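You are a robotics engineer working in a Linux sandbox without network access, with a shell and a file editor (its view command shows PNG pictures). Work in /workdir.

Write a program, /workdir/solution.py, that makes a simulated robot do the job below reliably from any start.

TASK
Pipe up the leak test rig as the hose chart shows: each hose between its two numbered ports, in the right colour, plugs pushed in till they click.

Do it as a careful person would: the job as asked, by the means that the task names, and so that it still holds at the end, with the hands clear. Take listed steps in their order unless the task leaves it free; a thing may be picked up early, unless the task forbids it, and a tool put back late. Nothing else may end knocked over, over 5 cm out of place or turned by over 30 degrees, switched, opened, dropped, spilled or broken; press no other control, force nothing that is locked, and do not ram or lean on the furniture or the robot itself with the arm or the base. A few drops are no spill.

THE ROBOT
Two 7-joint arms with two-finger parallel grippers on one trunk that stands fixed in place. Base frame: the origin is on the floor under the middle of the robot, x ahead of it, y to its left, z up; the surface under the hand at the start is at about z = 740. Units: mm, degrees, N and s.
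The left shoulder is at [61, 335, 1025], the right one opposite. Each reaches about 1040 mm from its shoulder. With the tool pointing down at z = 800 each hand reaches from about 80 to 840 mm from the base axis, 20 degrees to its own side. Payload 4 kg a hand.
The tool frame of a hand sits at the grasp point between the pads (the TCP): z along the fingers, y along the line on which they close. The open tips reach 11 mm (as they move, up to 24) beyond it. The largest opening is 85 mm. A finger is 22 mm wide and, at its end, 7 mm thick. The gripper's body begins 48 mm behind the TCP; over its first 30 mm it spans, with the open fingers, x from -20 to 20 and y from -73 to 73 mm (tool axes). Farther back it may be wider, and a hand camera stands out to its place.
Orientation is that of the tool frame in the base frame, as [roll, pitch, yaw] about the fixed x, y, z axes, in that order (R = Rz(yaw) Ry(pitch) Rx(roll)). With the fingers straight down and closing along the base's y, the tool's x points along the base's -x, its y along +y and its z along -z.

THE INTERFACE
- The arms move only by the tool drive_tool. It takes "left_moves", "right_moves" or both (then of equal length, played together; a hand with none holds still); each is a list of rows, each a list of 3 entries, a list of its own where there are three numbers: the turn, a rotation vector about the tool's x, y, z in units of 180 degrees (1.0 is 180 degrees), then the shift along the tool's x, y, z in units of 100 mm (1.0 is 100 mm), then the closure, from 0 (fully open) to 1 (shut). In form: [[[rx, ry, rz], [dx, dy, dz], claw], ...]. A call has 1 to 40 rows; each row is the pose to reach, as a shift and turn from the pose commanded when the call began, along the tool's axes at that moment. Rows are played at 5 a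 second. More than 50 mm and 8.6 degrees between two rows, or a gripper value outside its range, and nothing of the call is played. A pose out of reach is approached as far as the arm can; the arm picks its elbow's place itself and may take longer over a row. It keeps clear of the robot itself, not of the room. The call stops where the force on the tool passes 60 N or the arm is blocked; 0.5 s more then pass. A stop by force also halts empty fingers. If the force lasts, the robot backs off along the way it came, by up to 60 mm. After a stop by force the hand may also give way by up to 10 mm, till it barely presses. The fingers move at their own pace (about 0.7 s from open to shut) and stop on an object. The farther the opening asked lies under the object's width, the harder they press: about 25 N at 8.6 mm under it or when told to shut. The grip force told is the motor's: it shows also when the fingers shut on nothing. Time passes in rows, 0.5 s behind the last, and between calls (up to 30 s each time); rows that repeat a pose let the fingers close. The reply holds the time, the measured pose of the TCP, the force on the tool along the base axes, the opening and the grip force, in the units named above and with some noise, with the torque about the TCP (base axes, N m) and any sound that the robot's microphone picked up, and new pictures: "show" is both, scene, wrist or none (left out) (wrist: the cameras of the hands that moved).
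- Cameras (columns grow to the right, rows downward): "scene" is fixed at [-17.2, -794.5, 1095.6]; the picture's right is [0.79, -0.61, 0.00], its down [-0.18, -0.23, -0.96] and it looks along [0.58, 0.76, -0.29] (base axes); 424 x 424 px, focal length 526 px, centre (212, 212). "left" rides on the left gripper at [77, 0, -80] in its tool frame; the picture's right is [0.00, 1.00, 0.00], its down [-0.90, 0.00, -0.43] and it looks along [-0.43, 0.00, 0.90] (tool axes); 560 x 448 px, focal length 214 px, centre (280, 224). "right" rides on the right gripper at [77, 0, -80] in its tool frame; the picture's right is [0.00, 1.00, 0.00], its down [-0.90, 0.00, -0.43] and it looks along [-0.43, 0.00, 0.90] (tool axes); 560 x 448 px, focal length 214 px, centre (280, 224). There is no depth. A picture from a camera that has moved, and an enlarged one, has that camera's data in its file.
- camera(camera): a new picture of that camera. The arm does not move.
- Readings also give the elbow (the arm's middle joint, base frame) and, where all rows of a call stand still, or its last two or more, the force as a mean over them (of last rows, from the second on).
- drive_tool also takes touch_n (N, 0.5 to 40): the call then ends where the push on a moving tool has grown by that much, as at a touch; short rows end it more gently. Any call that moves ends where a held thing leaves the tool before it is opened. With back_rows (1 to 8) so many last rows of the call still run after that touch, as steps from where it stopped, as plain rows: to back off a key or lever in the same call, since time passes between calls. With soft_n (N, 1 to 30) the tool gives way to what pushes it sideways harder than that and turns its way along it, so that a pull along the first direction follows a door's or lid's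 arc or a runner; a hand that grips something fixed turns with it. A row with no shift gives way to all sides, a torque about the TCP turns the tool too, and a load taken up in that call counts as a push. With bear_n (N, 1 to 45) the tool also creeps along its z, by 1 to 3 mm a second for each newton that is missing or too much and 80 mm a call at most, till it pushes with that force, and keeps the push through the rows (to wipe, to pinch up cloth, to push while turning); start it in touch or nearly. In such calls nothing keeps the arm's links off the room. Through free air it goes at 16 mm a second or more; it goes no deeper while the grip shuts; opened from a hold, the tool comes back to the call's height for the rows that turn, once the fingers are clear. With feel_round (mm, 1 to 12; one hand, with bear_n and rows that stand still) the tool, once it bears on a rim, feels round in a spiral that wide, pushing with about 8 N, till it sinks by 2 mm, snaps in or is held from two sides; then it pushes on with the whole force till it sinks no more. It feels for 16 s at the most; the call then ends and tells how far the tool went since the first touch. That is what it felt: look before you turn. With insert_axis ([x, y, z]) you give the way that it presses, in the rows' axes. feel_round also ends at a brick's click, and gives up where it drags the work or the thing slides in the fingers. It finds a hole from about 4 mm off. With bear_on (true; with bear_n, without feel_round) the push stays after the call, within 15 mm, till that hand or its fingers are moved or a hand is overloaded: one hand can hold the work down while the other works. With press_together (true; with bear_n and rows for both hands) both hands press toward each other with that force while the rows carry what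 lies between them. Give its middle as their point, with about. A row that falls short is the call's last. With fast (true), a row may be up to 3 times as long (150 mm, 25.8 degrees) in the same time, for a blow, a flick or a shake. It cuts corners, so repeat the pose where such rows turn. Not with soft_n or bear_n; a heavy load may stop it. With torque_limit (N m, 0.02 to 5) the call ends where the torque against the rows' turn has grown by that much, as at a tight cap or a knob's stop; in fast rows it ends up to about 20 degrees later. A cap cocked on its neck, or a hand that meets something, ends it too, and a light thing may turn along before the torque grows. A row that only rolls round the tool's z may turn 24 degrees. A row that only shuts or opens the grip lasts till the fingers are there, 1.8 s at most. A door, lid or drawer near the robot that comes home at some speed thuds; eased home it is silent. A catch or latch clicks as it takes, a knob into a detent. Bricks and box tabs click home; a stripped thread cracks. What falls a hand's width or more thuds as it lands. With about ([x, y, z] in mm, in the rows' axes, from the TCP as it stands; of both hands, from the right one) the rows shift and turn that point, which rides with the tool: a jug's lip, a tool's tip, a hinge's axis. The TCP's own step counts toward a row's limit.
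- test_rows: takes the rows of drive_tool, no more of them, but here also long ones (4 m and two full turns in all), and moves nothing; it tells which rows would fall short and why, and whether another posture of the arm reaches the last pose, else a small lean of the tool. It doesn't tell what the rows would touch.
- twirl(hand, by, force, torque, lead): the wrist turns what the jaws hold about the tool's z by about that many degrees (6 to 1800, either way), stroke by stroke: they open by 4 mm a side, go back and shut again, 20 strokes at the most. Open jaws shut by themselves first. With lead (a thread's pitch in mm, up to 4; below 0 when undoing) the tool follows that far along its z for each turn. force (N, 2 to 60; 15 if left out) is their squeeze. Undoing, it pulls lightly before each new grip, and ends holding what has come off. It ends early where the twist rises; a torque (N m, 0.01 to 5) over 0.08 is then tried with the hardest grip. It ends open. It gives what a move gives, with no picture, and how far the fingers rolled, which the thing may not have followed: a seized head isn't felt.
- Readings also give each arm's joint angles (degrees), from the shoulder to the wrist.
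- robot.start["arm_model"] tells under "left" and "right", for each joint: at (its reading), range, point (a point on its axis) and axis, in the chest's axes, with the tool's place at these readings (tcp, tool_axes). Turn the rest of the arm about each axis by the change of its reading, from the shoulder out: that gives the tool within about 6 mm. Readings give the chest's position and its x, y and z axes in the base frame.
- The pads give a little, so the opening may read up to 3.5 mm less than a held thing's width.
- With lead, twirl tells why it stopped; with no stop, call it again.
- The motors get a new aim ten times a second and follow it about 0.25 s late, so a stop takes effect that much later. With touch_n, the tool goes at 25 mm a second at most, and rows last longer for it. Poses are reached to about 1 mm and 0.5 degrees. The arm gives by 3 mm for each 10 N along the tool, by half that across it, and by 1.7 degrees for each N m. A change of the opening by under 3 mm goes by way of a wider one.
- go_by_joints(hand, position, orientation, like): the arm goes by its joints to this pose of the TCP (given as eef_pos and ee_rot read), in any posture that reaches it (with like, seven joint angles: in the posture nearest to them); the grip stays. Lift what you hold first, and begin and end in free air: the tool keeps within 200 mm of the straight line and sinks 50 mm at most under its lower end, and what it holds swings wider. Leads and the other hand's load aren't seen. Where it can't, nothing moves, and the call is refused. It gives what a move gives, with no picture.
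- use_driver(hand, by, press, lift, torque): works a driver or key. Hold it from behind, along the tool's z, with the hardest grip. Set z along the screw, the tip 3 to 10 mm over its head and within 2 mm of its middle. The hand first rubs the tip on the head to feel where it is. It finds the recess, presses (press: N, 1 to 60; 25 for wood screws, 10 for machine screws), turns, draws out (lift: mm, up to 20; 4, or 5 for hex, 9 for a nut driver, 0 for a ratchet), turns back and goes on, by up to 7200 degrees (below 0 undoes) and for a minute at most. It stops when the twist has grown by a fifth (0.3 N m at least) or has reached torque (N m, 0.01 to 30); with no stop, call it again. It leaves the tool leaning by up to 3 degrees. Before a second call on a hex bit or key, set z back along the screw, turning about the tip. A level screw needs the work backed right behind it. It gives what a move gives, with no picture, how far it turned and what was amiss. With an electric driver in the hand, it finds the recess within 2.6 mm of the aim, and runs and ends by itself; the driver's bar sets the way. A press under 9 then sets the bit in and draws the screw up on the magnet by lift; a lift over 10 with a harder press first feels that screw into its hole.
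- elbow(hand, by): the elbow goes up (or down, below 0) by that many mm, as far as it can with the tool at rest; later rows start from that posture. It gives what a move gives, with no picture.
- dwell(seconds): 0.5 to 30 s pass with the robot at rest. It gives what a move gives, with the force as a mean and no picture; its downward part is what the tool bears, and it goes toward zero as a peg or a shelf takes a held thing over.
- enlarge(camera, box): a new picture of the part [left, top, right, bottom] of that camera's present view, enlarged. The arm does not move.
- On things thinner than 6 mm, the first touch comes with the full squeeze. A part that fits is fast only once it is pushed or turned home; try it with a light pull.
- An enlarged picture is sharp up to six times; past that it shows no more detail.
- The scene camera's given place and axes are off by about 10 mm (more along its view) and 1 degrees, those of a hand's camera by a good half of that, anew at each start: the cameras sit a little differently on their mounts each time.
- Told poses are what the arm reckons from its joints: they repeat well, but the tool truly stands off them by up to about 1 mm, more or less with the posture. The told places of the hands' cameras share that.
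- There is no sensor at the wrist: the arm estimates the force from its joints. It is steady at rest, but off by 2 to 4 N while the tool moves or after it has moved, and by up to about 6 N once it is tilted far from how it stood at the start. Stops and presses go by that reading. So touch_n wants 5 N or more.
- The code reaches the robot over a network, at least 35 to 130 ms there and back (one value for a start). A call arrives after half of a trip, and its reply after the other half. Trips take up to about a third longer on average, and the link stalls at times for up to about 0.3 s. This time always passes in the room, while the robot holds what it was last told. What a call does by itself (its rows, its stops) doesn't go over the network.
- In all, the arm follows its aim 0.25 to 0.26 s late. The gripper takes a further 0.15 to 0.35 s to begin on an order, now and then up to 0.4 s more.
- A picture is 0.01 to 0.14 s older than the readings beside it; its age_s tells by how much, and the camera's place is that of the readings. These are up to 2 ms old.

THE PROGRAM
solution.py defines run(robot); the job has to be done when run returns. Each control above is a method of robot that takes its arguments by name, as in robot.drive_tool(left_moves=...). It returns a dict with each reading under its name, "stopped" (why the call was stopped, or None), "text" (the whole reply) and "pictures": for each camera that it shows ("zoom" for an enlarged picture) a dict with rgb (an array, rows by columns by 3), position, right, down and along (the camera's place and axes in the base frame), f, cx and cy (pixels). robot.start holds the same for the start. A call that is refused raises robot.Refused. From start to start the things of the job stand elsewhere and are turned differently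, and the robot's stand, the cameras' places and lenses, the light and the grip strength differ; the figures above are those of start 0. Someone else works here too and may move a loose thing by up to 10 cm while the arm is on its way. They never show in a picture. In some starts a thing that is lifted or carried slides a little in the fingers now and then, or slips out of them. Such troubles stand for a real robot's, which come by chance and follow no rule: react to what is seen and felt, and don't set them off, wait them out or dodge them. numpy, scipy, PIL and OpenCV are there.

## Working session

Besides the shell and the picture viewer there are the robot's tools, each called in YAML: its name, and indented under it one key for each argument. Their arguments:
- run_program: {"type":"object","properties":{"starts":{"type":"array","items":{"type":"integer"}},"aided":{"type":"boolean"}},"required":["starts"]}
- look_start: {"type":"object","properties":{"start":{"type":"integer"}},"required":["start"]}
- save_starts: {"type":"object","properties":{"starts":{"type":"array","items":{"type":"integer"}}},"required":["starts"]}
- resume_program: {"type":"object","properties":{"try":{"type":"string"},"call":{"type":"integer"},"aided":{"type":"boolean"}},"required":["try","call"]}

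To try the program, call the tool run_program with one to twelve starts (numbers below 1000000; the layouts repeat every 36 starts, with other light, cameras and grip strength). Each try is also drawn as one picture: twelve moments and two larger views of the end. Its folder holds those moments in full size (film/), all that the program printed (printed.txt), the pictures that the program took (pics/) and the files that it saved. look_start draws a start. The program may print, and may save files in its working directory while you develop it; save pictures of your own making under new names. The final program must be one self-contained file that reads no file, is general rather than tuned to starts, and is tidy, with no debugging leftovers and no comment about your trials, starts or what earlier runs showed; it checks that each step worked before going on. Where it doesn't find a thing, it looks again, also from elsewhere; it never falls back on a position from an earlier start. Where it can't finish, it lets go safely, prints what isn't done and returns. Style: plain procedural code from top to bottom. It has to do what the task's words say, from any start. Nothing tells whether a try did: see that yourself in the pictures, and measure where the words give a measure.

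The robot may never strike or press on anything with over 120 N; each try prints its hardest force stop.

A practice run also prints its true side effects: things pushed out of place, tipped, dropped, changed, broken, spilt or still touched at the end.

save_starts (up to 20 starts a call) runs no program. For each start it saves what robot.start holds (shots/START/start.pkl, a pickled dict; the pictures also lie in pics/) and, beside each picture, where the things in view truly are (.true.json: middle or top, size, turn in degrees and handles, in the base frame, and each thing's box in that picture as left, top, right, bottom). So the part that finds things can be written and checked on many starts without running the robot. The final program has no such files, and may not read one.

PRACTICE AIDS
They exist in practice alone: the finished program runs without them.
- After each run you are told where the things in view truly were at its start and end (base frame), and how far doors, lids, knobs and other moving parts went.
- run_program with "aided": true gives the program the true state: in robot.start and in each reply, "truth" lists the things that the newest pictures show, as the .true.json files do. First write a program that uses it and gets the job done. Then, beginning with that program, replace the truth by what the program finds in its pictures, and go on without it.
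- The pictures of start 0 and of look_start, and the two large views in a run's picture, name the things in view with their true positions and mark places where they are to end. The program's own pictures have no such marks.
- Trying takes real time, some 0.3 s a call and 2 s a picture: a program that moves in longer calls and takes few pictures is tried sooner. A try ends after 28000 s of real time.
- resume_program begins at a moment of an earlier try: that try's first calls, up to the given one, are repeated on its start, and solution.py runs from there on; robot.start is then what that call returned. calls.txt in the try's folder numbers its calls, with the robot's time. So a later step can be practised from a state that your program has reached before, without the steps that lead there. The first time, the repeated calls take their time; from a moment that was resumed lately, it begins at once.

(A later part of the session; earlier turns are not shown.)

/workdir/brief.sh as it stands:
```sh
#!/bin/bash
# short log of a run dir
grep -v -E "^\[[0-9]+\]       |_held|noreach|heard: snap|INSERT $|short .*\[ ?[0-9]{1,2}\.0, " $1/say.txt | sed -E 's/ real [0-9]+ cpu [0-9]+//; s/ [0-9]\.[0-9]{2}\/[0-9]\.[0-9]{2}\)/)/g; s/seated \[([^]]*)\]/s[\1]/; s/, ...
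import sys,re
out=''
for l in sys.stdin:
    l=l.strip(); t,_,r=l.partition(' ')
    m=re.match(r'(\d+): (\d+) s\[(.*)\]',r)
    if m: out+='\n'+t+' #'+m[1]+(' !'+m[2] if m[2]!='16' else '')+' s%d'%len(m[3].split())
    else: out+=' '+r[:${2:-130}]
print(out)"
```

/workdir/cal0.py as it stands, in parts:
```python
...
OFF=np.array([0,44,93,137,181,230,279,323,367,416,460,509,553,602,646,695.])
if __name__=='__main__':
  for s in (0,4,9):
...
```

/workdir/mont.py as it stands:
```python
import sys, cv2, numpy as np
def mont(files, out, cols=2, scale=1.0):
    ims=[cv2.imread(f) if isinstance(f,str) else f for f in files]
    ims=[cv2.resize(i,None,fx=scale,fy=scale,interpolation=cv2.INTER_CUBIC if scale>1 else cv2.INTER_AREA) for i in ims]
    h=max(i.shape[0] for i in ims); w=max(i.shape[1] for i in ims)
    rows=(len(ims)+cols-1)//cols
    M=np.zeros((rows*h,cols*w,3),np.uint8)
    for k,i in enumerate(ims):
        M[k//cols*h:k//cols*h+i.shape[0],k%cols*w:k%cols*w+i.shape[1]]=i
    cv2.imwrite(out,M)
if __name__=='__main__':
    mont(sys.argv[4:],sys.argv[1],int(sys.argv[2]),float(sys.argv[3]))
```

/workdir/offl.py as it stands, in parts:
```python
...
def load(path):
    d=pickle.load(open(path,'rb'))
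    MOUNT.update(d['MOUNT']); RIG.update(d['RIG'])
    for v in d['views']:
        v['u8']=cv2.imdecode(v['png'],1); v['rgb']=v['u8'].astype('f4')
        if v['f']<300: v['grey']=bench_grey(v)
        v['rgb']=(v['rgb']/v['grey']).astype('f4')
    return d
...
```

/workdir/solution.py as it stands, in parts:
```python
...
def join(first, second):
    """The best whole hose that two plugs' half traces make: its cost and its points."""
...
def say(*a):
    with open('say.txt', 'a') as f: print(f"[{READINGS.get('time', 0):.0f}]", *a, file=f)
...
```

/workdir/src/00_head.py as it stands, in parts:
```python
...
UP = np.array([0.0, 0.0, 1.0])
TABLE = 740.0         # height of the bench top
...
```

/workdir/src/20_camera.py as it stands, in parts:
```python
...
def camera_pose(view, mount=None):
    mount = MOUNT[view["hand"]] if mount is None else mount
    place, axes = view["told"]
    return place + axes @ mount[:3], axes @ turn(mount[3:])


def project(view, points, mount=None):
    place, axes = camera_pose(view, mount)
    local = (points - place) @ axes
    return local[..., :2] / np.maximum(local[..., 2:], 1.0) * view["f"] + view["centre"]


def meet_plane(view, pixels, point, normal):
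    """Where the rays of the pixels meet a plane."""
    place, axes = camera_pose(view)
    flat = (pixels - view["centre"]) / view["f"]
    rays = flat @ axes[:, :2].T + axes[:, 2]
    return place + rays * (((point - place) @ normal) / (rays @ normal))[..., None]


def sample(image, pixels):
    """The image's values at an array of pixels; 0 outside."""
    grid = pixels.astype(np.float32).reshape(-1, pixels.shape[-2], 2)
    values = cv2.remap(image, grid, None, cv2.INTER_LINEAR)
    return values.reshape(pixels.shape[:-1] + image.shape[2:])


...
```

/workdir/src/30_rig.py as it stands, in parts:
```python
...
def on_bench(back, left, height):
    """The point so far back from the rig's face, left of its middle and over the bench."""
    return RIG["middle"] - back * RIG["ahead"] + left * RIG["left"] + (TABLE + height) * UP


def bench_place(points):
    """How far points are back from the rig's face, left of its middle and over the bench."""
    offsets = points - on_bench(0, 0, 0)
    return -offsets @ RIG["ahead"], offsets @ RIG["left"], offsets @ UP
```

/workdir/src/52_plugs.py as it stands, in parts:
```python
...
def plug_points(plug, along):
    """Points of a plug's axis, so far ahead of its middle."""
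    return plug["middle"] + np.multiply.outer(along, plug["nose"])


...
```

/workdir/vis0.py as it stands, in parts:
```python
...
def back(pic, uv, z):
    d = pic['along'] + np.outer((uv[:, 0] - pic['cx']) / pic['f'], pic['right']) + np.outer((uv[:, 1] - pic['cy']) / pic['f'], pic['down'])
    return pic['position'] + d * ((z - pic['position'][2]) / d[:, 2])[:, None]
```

```bash
cd /workdir; cat > tv.py <<'EOF'
"""tv.py cols run/start:n:left[:half] ... -> v/m.png  top views with traces"""
from offl import *
def topview(f,left,half=170,k=1.25,trace=True,back=(-15,430)):
    d=load(f); sc=d['scene']
    c=on_bench(200,left,0)
    vs=[v for v in d['views'] if camera_pose(v)[0][2]>1020] or d['views']
    v=min(vs,key=lambda v:np.linalg.norm((camera_pose(v)[0]-c)[:2]))
    b,l=np.mgrid[back[0]:back[1]:1/k,left+half:left-half:-1/k]
    im=sample(v['rgb'],project(v,on_bench(b[...,None],l[...,None],6)))
    im=np.clip(im[...,::-1]*125,0,255).astype('u1').copy()
    def px(p):
        q=meet_plane(v,project(v,p),(TABLE+6)*UP,UP); B,L,_=bench_place(q); return (int(16*k*(left+half-L)),int(16*k*(B-back[0])))
    if trace:
      for h in sc['hoses']:
        for a in h['points'][::2]:
            col=cv2.applyColorMap(np.uint8([[np.clip((a[2]-740)*5+90,0,255)]]),cv2.COLORMAP_JET)[0,0].tolist()
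            cv2.circle(im,px(a),14,(255,255,255) if abs(a[2]-743)<5 else (0,0,0) if a[2]<740 else (0,255,0),-1,cv2.LINE_AA,4)
      for p in sc['plugs']:
        cv2.line(im,px(plug_points(p,-16)),px(plug_points(p,30)),(255,255,255),1,cv2.LINE_AA,4)
    cv2.putText(im,f.split('/')[1][4:]+' '+f.split('/')[2][:3],(3,im.shape[0]-6),0,0.5,(255,255,255),1)
    return im
if __name__=='__main__':
    ims=[]
    for a in sys.argv[2:]:
        r,s,n,left,*rest=a.split(':')
        for m in n.split(','):
            ims.append(topview(f'runs/{int(r):03d}_start{s}/{int(m):03d}_scene.pkl',float(left),*map(float,rest)))
    mont(ims,'v/m.png',int(sys.argv[1]),1.0)
EOF
python3 tv.py 4 11:19:1,2,4,8:250 11:32:2,34,47,53:230 11:21:1,3,7,14:200
```

```text
(no output)
```

View /workdir/v/m.png

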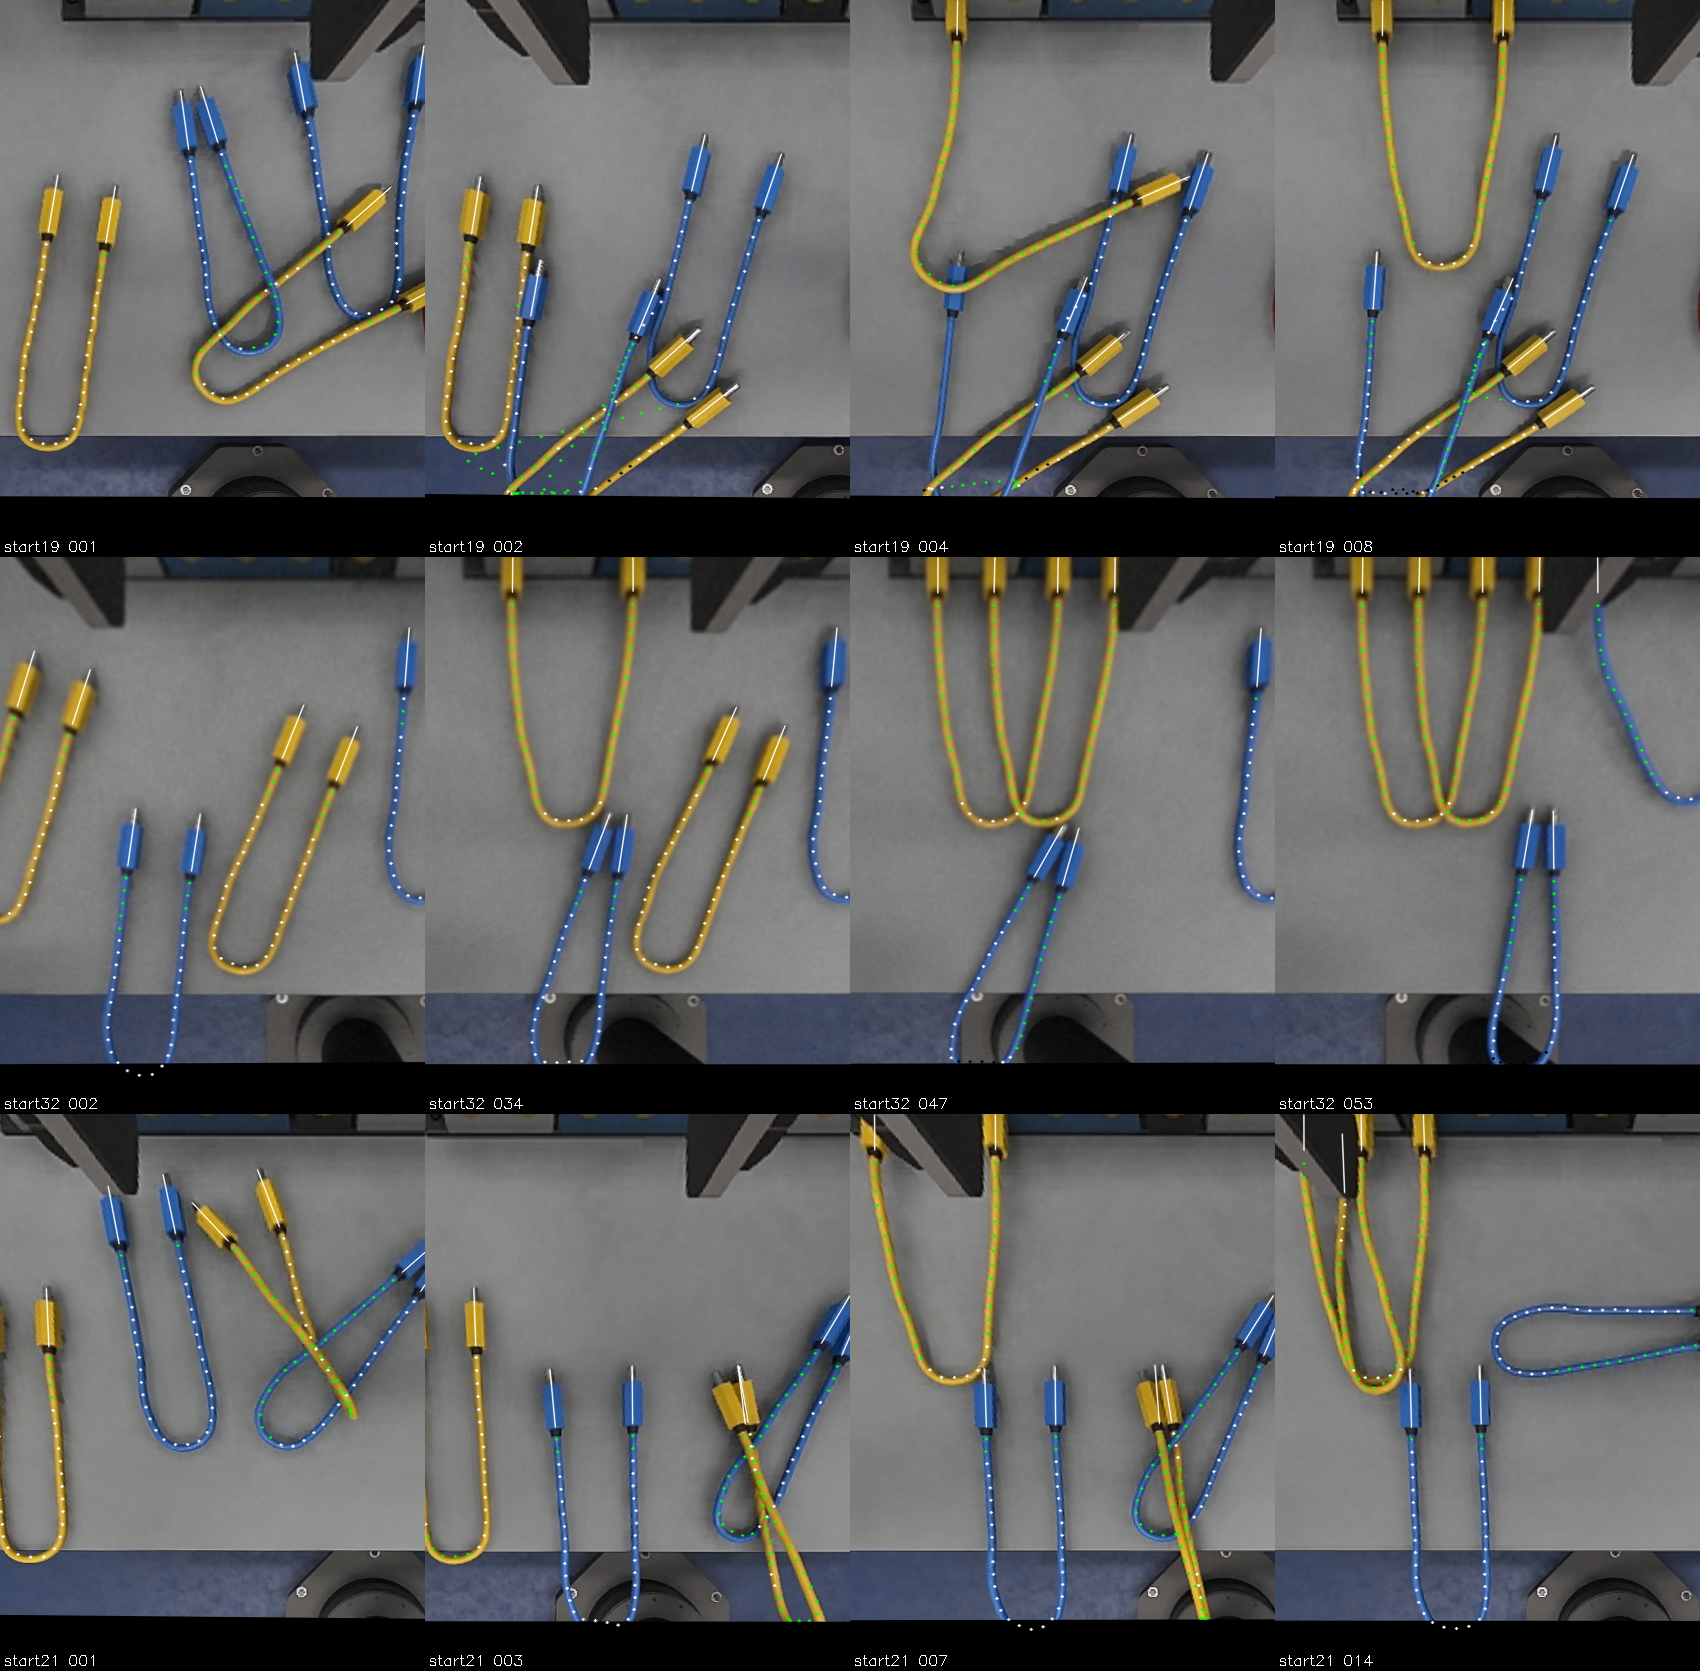

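```bash
cd /workdir; python3 mont.py v/m.png 4 0.9 runs/009_start32/00[2-9]_*.png; cp v/m.png v/m2.png; python3 - <<'EOF'
from mont import mont
import glob,cv2
ims=[]
for s in range(36):
    import json
    a=cv2.imread(f'/workdir/shots/{s}/pics/000_left.png'); b=cv2.imread(f'/workdir/shots/{s}/pics/000_right.png')
    if a is None: print('no',s); continue
print(glob.glob('/workdir/shots/3/pics/*'))
EOF
```

```text
['/workdir/shots/3/pics/000_scene.png', '/workdir/shots/3/pics/000_left.json', '/workdir/shots/3/pics/000_left.png', '/workdir/shots/3/pics/000_scene.json', '/workdir/shots/3/pics/000_scene.true.json', '/workdir/shots/3/pics/000_right.true.json', '/workdir/shots/3/pics/000_right.png', '/workdir/shots/3/pics/000_left.true.json', '/workdir/shots/3/pics/000_right.json']
```

View /workdir/v/m2.png

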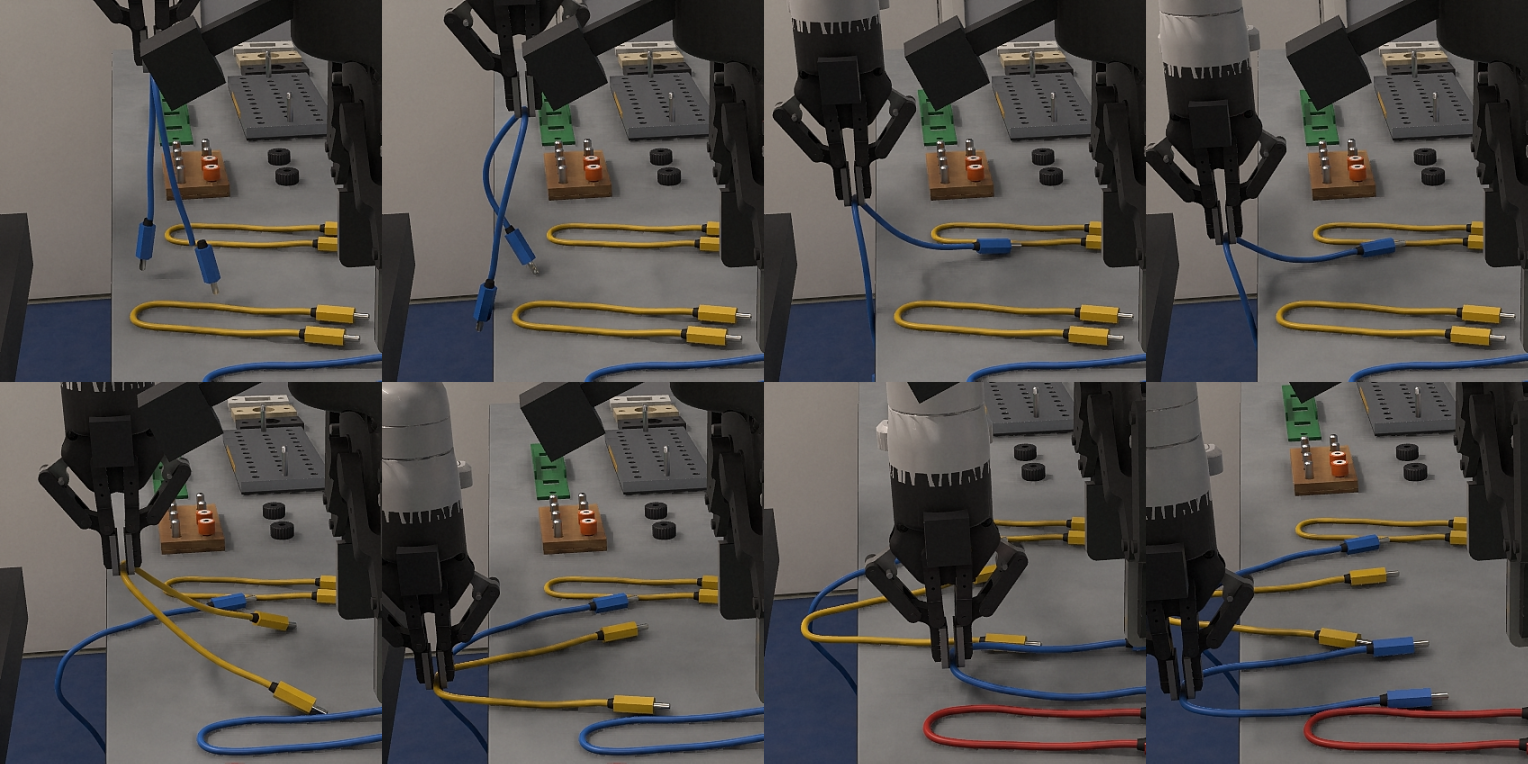

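```bash
cd /workdir
python3 - <<'EOF'
import re,glob,collections
for f in sorted(glob.glob('/workdir/runs/011_start*/say.txt')):
    seqs=[];cur=None
    for l in open(f):
        if 'INSERT' in l: cur=[];seqs.append(cur)
        elif '_scene' in l: cur=None
        elif cur is not None and ('short' in l or 'heard' in l):
            m=re.search(r"\(\[(\d+)\.0, [^\]]*\], \[(-?[\d.]+),",l)
            if 'snap' in l: cur.append('S')
            elif m and float(m[2])<0: cur.append('r' if float(m[2])<-13 else 'i')
    print(f[14:25],' '.join(''.join(s) for s in seqs))
EOF
grep -h noreach runs/011_start*/say.txt | sed -E 's/^\[[0-9]+\] +//' | cut -c1-170 | shuf -n 12 --random-source=solution.py; grep -h noreach runs/011_start*/say.txt | wc -l;  grep -h _held runs/011_start*/say.txt | sed -E 's/.*sup ([0-9.]+) w ([0-9.]+)/\1/' | sort -n | awk '{a[NR]=$1} END {print a[1],a[int(NR*.05)],a[int(NR*.25)],a[int(NR*.5)]}'; ./brief.sh runs/011_start2 | grep -v -E "^\S+ \S+ s[0-9]+ PLUG_IN \S+ \S+ \S+ -> [0-9]+ [lr] " | cut -c1-260;  ./brief.sh runs/011_start14 | grep -v -E "^\S+ \S+ s[0-9]+ PLUG_IN \S+ \S+ \S+ -> [0-9]+ [lr] " | cut -c1-260
```

```text
011_start14 iiirrrrr iiirirrr iiirrirr iiirrrrr iiirrrrr iiirrrrr iiirrrrr iiirrrrr iS S S S S S iiiiii iiirrrrr iiirirrr S S iiirrirr iiirrrrr S iiirrrrr S S S S S S S
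011_start19 S S
011_start2/ S S S iiirS S S S S iS S S S iiirrrrr S S iirrrirr S S
011_start21 S S S
011_start32 iiirirrr iiirrrrr iiirrrrr iS S iiirrirr S S S S S iirrrirr iirrrirr iirrrirr S iiirrirr iirrrirr iirrrirr S iiirrirr S iirrrirr iirrrirr S iirrrirr S S iirriirr iiirrirr iiirrrrr iiirrirr S iirrrrrr S S
011_start8/ S iiiiii S S S S S S S S
noreach right yaw 8 right hand would fall short: row 1, 2, 3, 4, 5, 6, 7, 8, 9, 10, 11, 12, 13, 14, 15, 16, 17, 18, 19, 20, 21, 22, 23, 24, 25, 26, 27, 28 (row 1: joint 6
noreach right yaw -74 right hand would fall short: row 6, 11, 12, 13, 14 (row 6: the arm would meet the robot's body; short by 9.0 mm and 14.0 degrees; no clear posture r
noreach left yaw 72 left hand would fall short: row 4, 5, 6, 7, 8, 9, 10, 11 (row 4: joint 4 at its end (1 is at the shoulder); short by 31.0 mm and 0.0 degrees; no clear
noreach right yaw -53 right hand would fall short: row 1, 2, 3, 4, 5, 6, 7, 8, 9, 10, 11, 12, 13 (row 1: joint 6, 7 at its end (1 is at the shoulder); short by 22.0 mm an
noreach left yaw 82 left hand would fall short: row 9, 10, 11, 12 (row 9: joint 4 at its end (1 is at the shoulder); short by 23.0 mm and 2.0 degrees; no clear posture re
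noreach right yaw 109 right hand would fall short: row 9, 10, 11, 12 (row 9: joint 4 at its end (1 is at the shoulder); short by 62.0 mm and 13.0 degrees; no clear postur
noreach left yaw -136 left hand would fall short: row 2, 3, 4, 5, 6, 7, 8, 9, 10, 11, 12, 13, 14 (row 2: joint 6, 7 at its end (1 is at the shoulder); short by 4.0 mm and
noreach left yaw 82 left hand would fall short: row 6, 7, 8, 9, 10, 11, 12 (row 6: joint 4 at its end (1 is at the shoulder); short by 54.0 mm and 0.0 degrees; no clear p
noreach left yaw 166 left hand would fall short: row 12, 13, 14 (row 12: joint 6, 7 at its end (1 is at the shoulder); short by 14.0 mm and 82.0 degrees; another posture 
noreach right yaw 84 right hand would fall short: row 6, 9, 10, 11, 12 (row 6: joint 4, 7 at its end (1 is at the shoulder); short by 57.0 mm and 0.0 degrees; no clear po
noreach left yaw -96 left hand would fall short: row 4, 5, 6, 7, 8, 9, 10, 11, 12 (row 4: joint 6, 7 at its end (1 is at the shoulder); short by 56.0 mm and 24.0 degrees;
noreach left yaw -116 left hand would fall short: row 3, 4, 5, 6, 7, 8, 9, 10, 11, 12 (row 3: joint 6, 7 at its end (1 is at the shoulder); short by 57.0 mm and 28.0 degr
137
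0.66 0.71 0.81 0.85

[100] #005 s2 PULL_BACK b(85,160,9 y12 p1) b(75,114,9 y13 p1) l [259 138 9.] i34 y101 t30 o19 r5.2 p0.0 w5.3
[133] #006 s2 PULL_BACK b(216,87,11 y31 p-3) b(240,141,11 y38 p-2) l [396 58 11.] i34 y107 t30 o19 r8.0 p0.0 w5.3
[161] #007 s2 PULL_BACK b(267,120,10 y49 p-4) b(235,72,11 y42 p-5) l [400 10 3.] i34 y-82 t30 o19 r6.3 p0.0 w3.1 short {'left': ([421.0 -101.0 175.0] [8.3 25.4 -77.7] 0.6 [1.4 1.4 -1.4])} ['left hand out of reach approached as far as the arm c
[190] #008 s2 PULL_BACK b(283,94,9 y58 p-2) b(257,58,17 y64 p6) l [400 -39 3.] i34 y-70 t30 o19 r8.3 p0.0 w3.1
[218] #009 s2 PULL_BACK b(225,102,9 y4 p1) b(230,58,10 y7 p-0) l [400 114 10.] i34 y86 t30 o19 r6.1 p0.0 w5.3
[247] #010 s2 PULL_BACK b(229,137,9 y-14 p1) b(249,78,10 y-24 p-1) l [394 197 6.] i34 y74 t30 o19 r5.2 p0.0 -> False 0.0 CARRY FAILED 0.0 []
[275] #011 s2 PULL_BACK b(249,78,10 y-24 p0) b(230,137,10 y-14 p1) l [387 209 3.] i37 y39 t30 o19 r4.5 p0.8 w4.5
[388] #020 s4 PULL_BACK b(203,174,10 y92 p0) b(113,148,9 y70 p-0) l [238 3 12.] i31 y-41 t30 o19 r4.1 p0.8 w5.3
[418] #021 s4 PULL_BACK b(90,-51,10 y22 p-1) b(83,-65,10 y32 p0) r [ 229 -152 19.] i39 y2 t0 o19 r3.2 p1.6 w5.3
[442] #022 s4 PLUG_IN b(101,25,9 y-3 p1) -> 5 -> plug_in False PLUG_IN b(102,6,10 y11 p3) -> 5 -> plug_in False LAY_OPEN b(101,25,9 y-3 p1) l [152 28 8.] i5 y177 t0 o19 r4.0 p0.2 w5.6
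[466] #023 !15 s1 short {'left': ([195.0 110.0 235.0] [39.1 -53.6 -55.4] 163.9 [0.5 -0.9 -0.4]) 'right': ([195.0 -330.0 235.0] [10.4 -8.1 6.7] 0.9 [
[475] #024 !14 s1 PLUG_IN y(195,283,-4 y-107 p-39) -> 2 -> plug_in False LAY_OPEN y(195,283,-4 y-107 p-39) -> lay_oFalse
[484] #025 !12 s0
[493] #026 !14 s0 PLUG_IN y(186,274,16 y-79 p15) -> 1 short {'left': ([195.0 200.0 250.0] [32.6 -126.0 -71.1] 158.9 [1.1 0.6 0.7]) 'right': ([195.0 -330.0 250.0] [31.8 36.8 -21.6] 2.7  short {'left': ([195.0 200.0 250.0] [31.1 -124.1 -70.4] 158.4 [1.8 0.1 1.0]
[556] #029 !15 s5
[567] #030 !15 s5
[579] #031 !15 s5 PLUG_IN b(127,-14,10 y-65 p-0) -> 9 l [129 -11 10.] y-65 t15 o26 r19.9 p0.0 w14.0
[680] #037 s8 PULL_BACK r(100,-249,9 y-50 p2) r(128,-275,9 y-48 p2) r [ 243 -135 8.] i36 y-114 t30 o19 r7.8 p0.5 w4.8
[709] #038 s8 PULL_BACK b(218,-102,11 y-5 p1) b(224,-31,9 y-1 p0) r [399 -64 4.] i34 y93 t30 o19 r8.2 p0.0 -> False 1.7 CARRY FAILED 1.7 []
[735] #039 s8 PULL_BACK b(216,-29,9 y2 p1) b(214,-103,10 y-3 p-0) r [390 -43 4.] i30 y-130 t30 o19 r5.3 p1.0 w3.6
[766] #040 s8 PULL_BACK b(222,-15,9 y2 p0) b(214,-104,10 y-9 p-0) r [396 -58 6.] i34 y-83 t30 o19 r9.4 p0.0 -> False 0.0 CARRY FAILED 0.0 []
[793] #041 s8 PULL_BACK b(222,-15,9 y3 p0) b(213,-104,10 y-10 p1) l [396 -53 3.] i33 y-89 t30 o19 r8.4 p0.2 w3.6
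[821] #042 s8 PULL_BACK b(214,-102,10 y-8 p1) b(221,-13,9 y5 p0) l [397 -54 5.] i35 y89 t30 o19 r5.7 p0.2 -> False 0.0 CARRY FAILED 0.0 []
[847] #043 s8 PULL_BACK b(221,-13,9 y5 p1) b(213,-102,10 y-9 p-2) r [392 -67 3.] i36 y-58 t30 o19 r5.9 p0.5 w3.9
[1288] #080 s16

[31] #001 s0 PULL_BACK b(123,269,9 y12 p1) b(118,232,10 y18 p-2) l [297 207 5.] i34 y-77 t30 o19 r5.3 p0.0 w4.7
[667] #080 s2 PULL_BACK b(216,259,12 y1 p1) b(220,208,10 y1 p-2) l [393 232 3.] i35 y-88 t30 o19 r6.4 p0.2 -> False 0.0 CARRY FAILED 0.0 []
[694] #081 s2 PULL_BACK b(217,259,11 y1 p1) b(220,208,10 y2 p-1) l [393 241 3.] i33 y-94 t30 o19 r5.2 p0.2 -> False 0.0 CARRY FAILED 0.0 []
[719] #082 s2 PULL_BACK b(217,260,9 y0 p1) b(220,208,10 y1 p-1) l [399 238 3.] i34 y-97 t30 o19 r6.9 p0.0 -> False 0.0 CARRY FAILED 0.0 []
[747] #083 s2 PULL_BACK b(217,259,11 y1 p0) b(220,207,12 y2 p1) l [388 239 4.] i34 y-64 t30 o19 r3.9 p0.0 -> False 0.0 CARRY FAILED 0.0 []
[773] #084 s2 PULL_BACK b(217,259,12 y1 p1) b(220,207,10 y1 p-2) l [392 223 3.] i37 y-82 t30 o19 r9.1 p0.8 -> False 0.0 CARRY FAILED 0.0 []
[799] #085 s2 PULL_BACK b(217,259,9 y0 p1) b(220,207,11 y2 p-2) l [386 258 3.] i29 y40 t30 o19 r14.5 p1.2 w3.5
[825] #086 s2 PULL_BACK b(234,365,9 y17 p3) b(228,225,11 y-16 p0) l [367 296 44.] i34 y-98 t30 o19 r9.4 p0.0 -> False 0.0 CARRY FAILED 0.0 []
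[916] #091 s4 PULL_BACK r(116,-69,10 y-3 p2) r(112,-23,9 y-4 p2) r [296 -36 4.] i34 y84 t30 o19 r5.1 p0.0 w5.1
[1006] #096 s6 PLUG_IN b(210,345,12 y103 p-3) -> 6 -> plug_in False PLUG_IN b(191,354,11 y115 p-4) -> 6 -> plug_in False LAY_OPEN b(210,345,12 y103 p-3) -> lay_oFalse LAY_OPEN b(191,354,11 y115 p-4) l [168 304 15.] i6 y117 t20 o19 r1.5 p4.8 w4.7
[1370] #138 s8 PULL_BACK r(219,-81,9 y-4 p0) r(214,-24,9 y-1 p0) r [396 -42 3.] i34 y86 t30 o19 r7.5 p0.0 w3.1
[1605] #161 s10 PLUG_IN r(120,-244,12 y57 p-4) -> 11 -> plug_in False PLUG_IN r(105,-262,10 y28 p5) -> 11 -> plug_in False LAY_OPEN r(120,-244,12 y57 p-4) r [ 176 -328 17.] i15 y-127 t0 o19 r3.4 p2.8 w4.7 short {'left': ([195.0 330.0 235.0] [-0.0 0.1 8.6] 0.2 
[1632] #162 !10 s6 short {'left': ([195.0 370.0 235.0] [13.8 -60.0 1.2] 1.1 [1.2 -1.5 -1.0]) 'right': ([195.0 -70.0 235.0] [-29.2 -116.8 -39.0] 114.5 short {'left': ([195.0 150.0 235.0] [25.7 146.3 -5.5] 2.2 [-0.4 -0.6 -1.4]) 'right': ([195.0 -290.0 235.0] [-3
[1642] #163 !9 s5 PLUG_IN b(30,-84,52 y-4 p4) -> 7 NOT THERE 164_hover l [ 33 -83 52.] y-4 t19 o26 r8.0 p0.0 -> False 25.7 CARRY FAILED 25.7 [] short {'left': ([195.0 70.0 235.0] [118.6 -139.3 -75.0] 18.1 [-1.0 -0.9 0.8]) 'right': ([195.0 -370.0 235.0] [-32.1 
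[1658] #165 !12 s8 UNPLUG y#4(out0.1) -> unplug False UNPLUG y#3(out0.6) -> unplug False short {'left': ([195.0 110.0 235.0] [102.5 -108.2 -61.5] 14.6 [-0.2 0.0 0.7]) 'right': ([195.0 -330.0 235.0] [-31.5 127.6 -40.5] 1 short {'left': ([195.0 330.0 235.0] [98.
[1668] #166 s10 PULL_BACK r(213,-32,1 y2 p4) r(241,-276,36 y-154 p-39) -> pull_back False PULL_BACK r(118,-272,7 y0 p3) r(134,-223,26 y3 p-1) short {'right': ([195.0 -200.0 250.0] [-31.9 -6.2 -55.5] 108.8 [2.1 1.4 -1.4]) 'left': ([195.0 330.0 250.0] [90.8 -252
[1726] #168 s10 PULL_BACK r(75,-346,9 y-29 p2) r(116,-407,9 y-40 p3) r [ 244 -306 10.] i40 y-49 t30 o19 r4.1 p1.5 w4.7
[1881] #176 s13 PLUG_IN r(140,-350,11 y-68 p-3) -> 15 -> plug_in False PULL_BACK r(207,-378,8 y-77 p1) r(162,-359,10 y-78 p0) r [ 236 -194 11.] i34 y25 t30 o19 r4.7 p0.6 w4.7
[1971] #180 s14 PLUG_IN r(93,-262,11 y-13 p-2) -> 13 -> plug_in False PLUG_IN r(208,-403,10 y-67 p0) -> 13 r [ 210 -400 10.] y-67 t15 o26 r19.9 p0.0 w14.0
[2039] #184 s16
```

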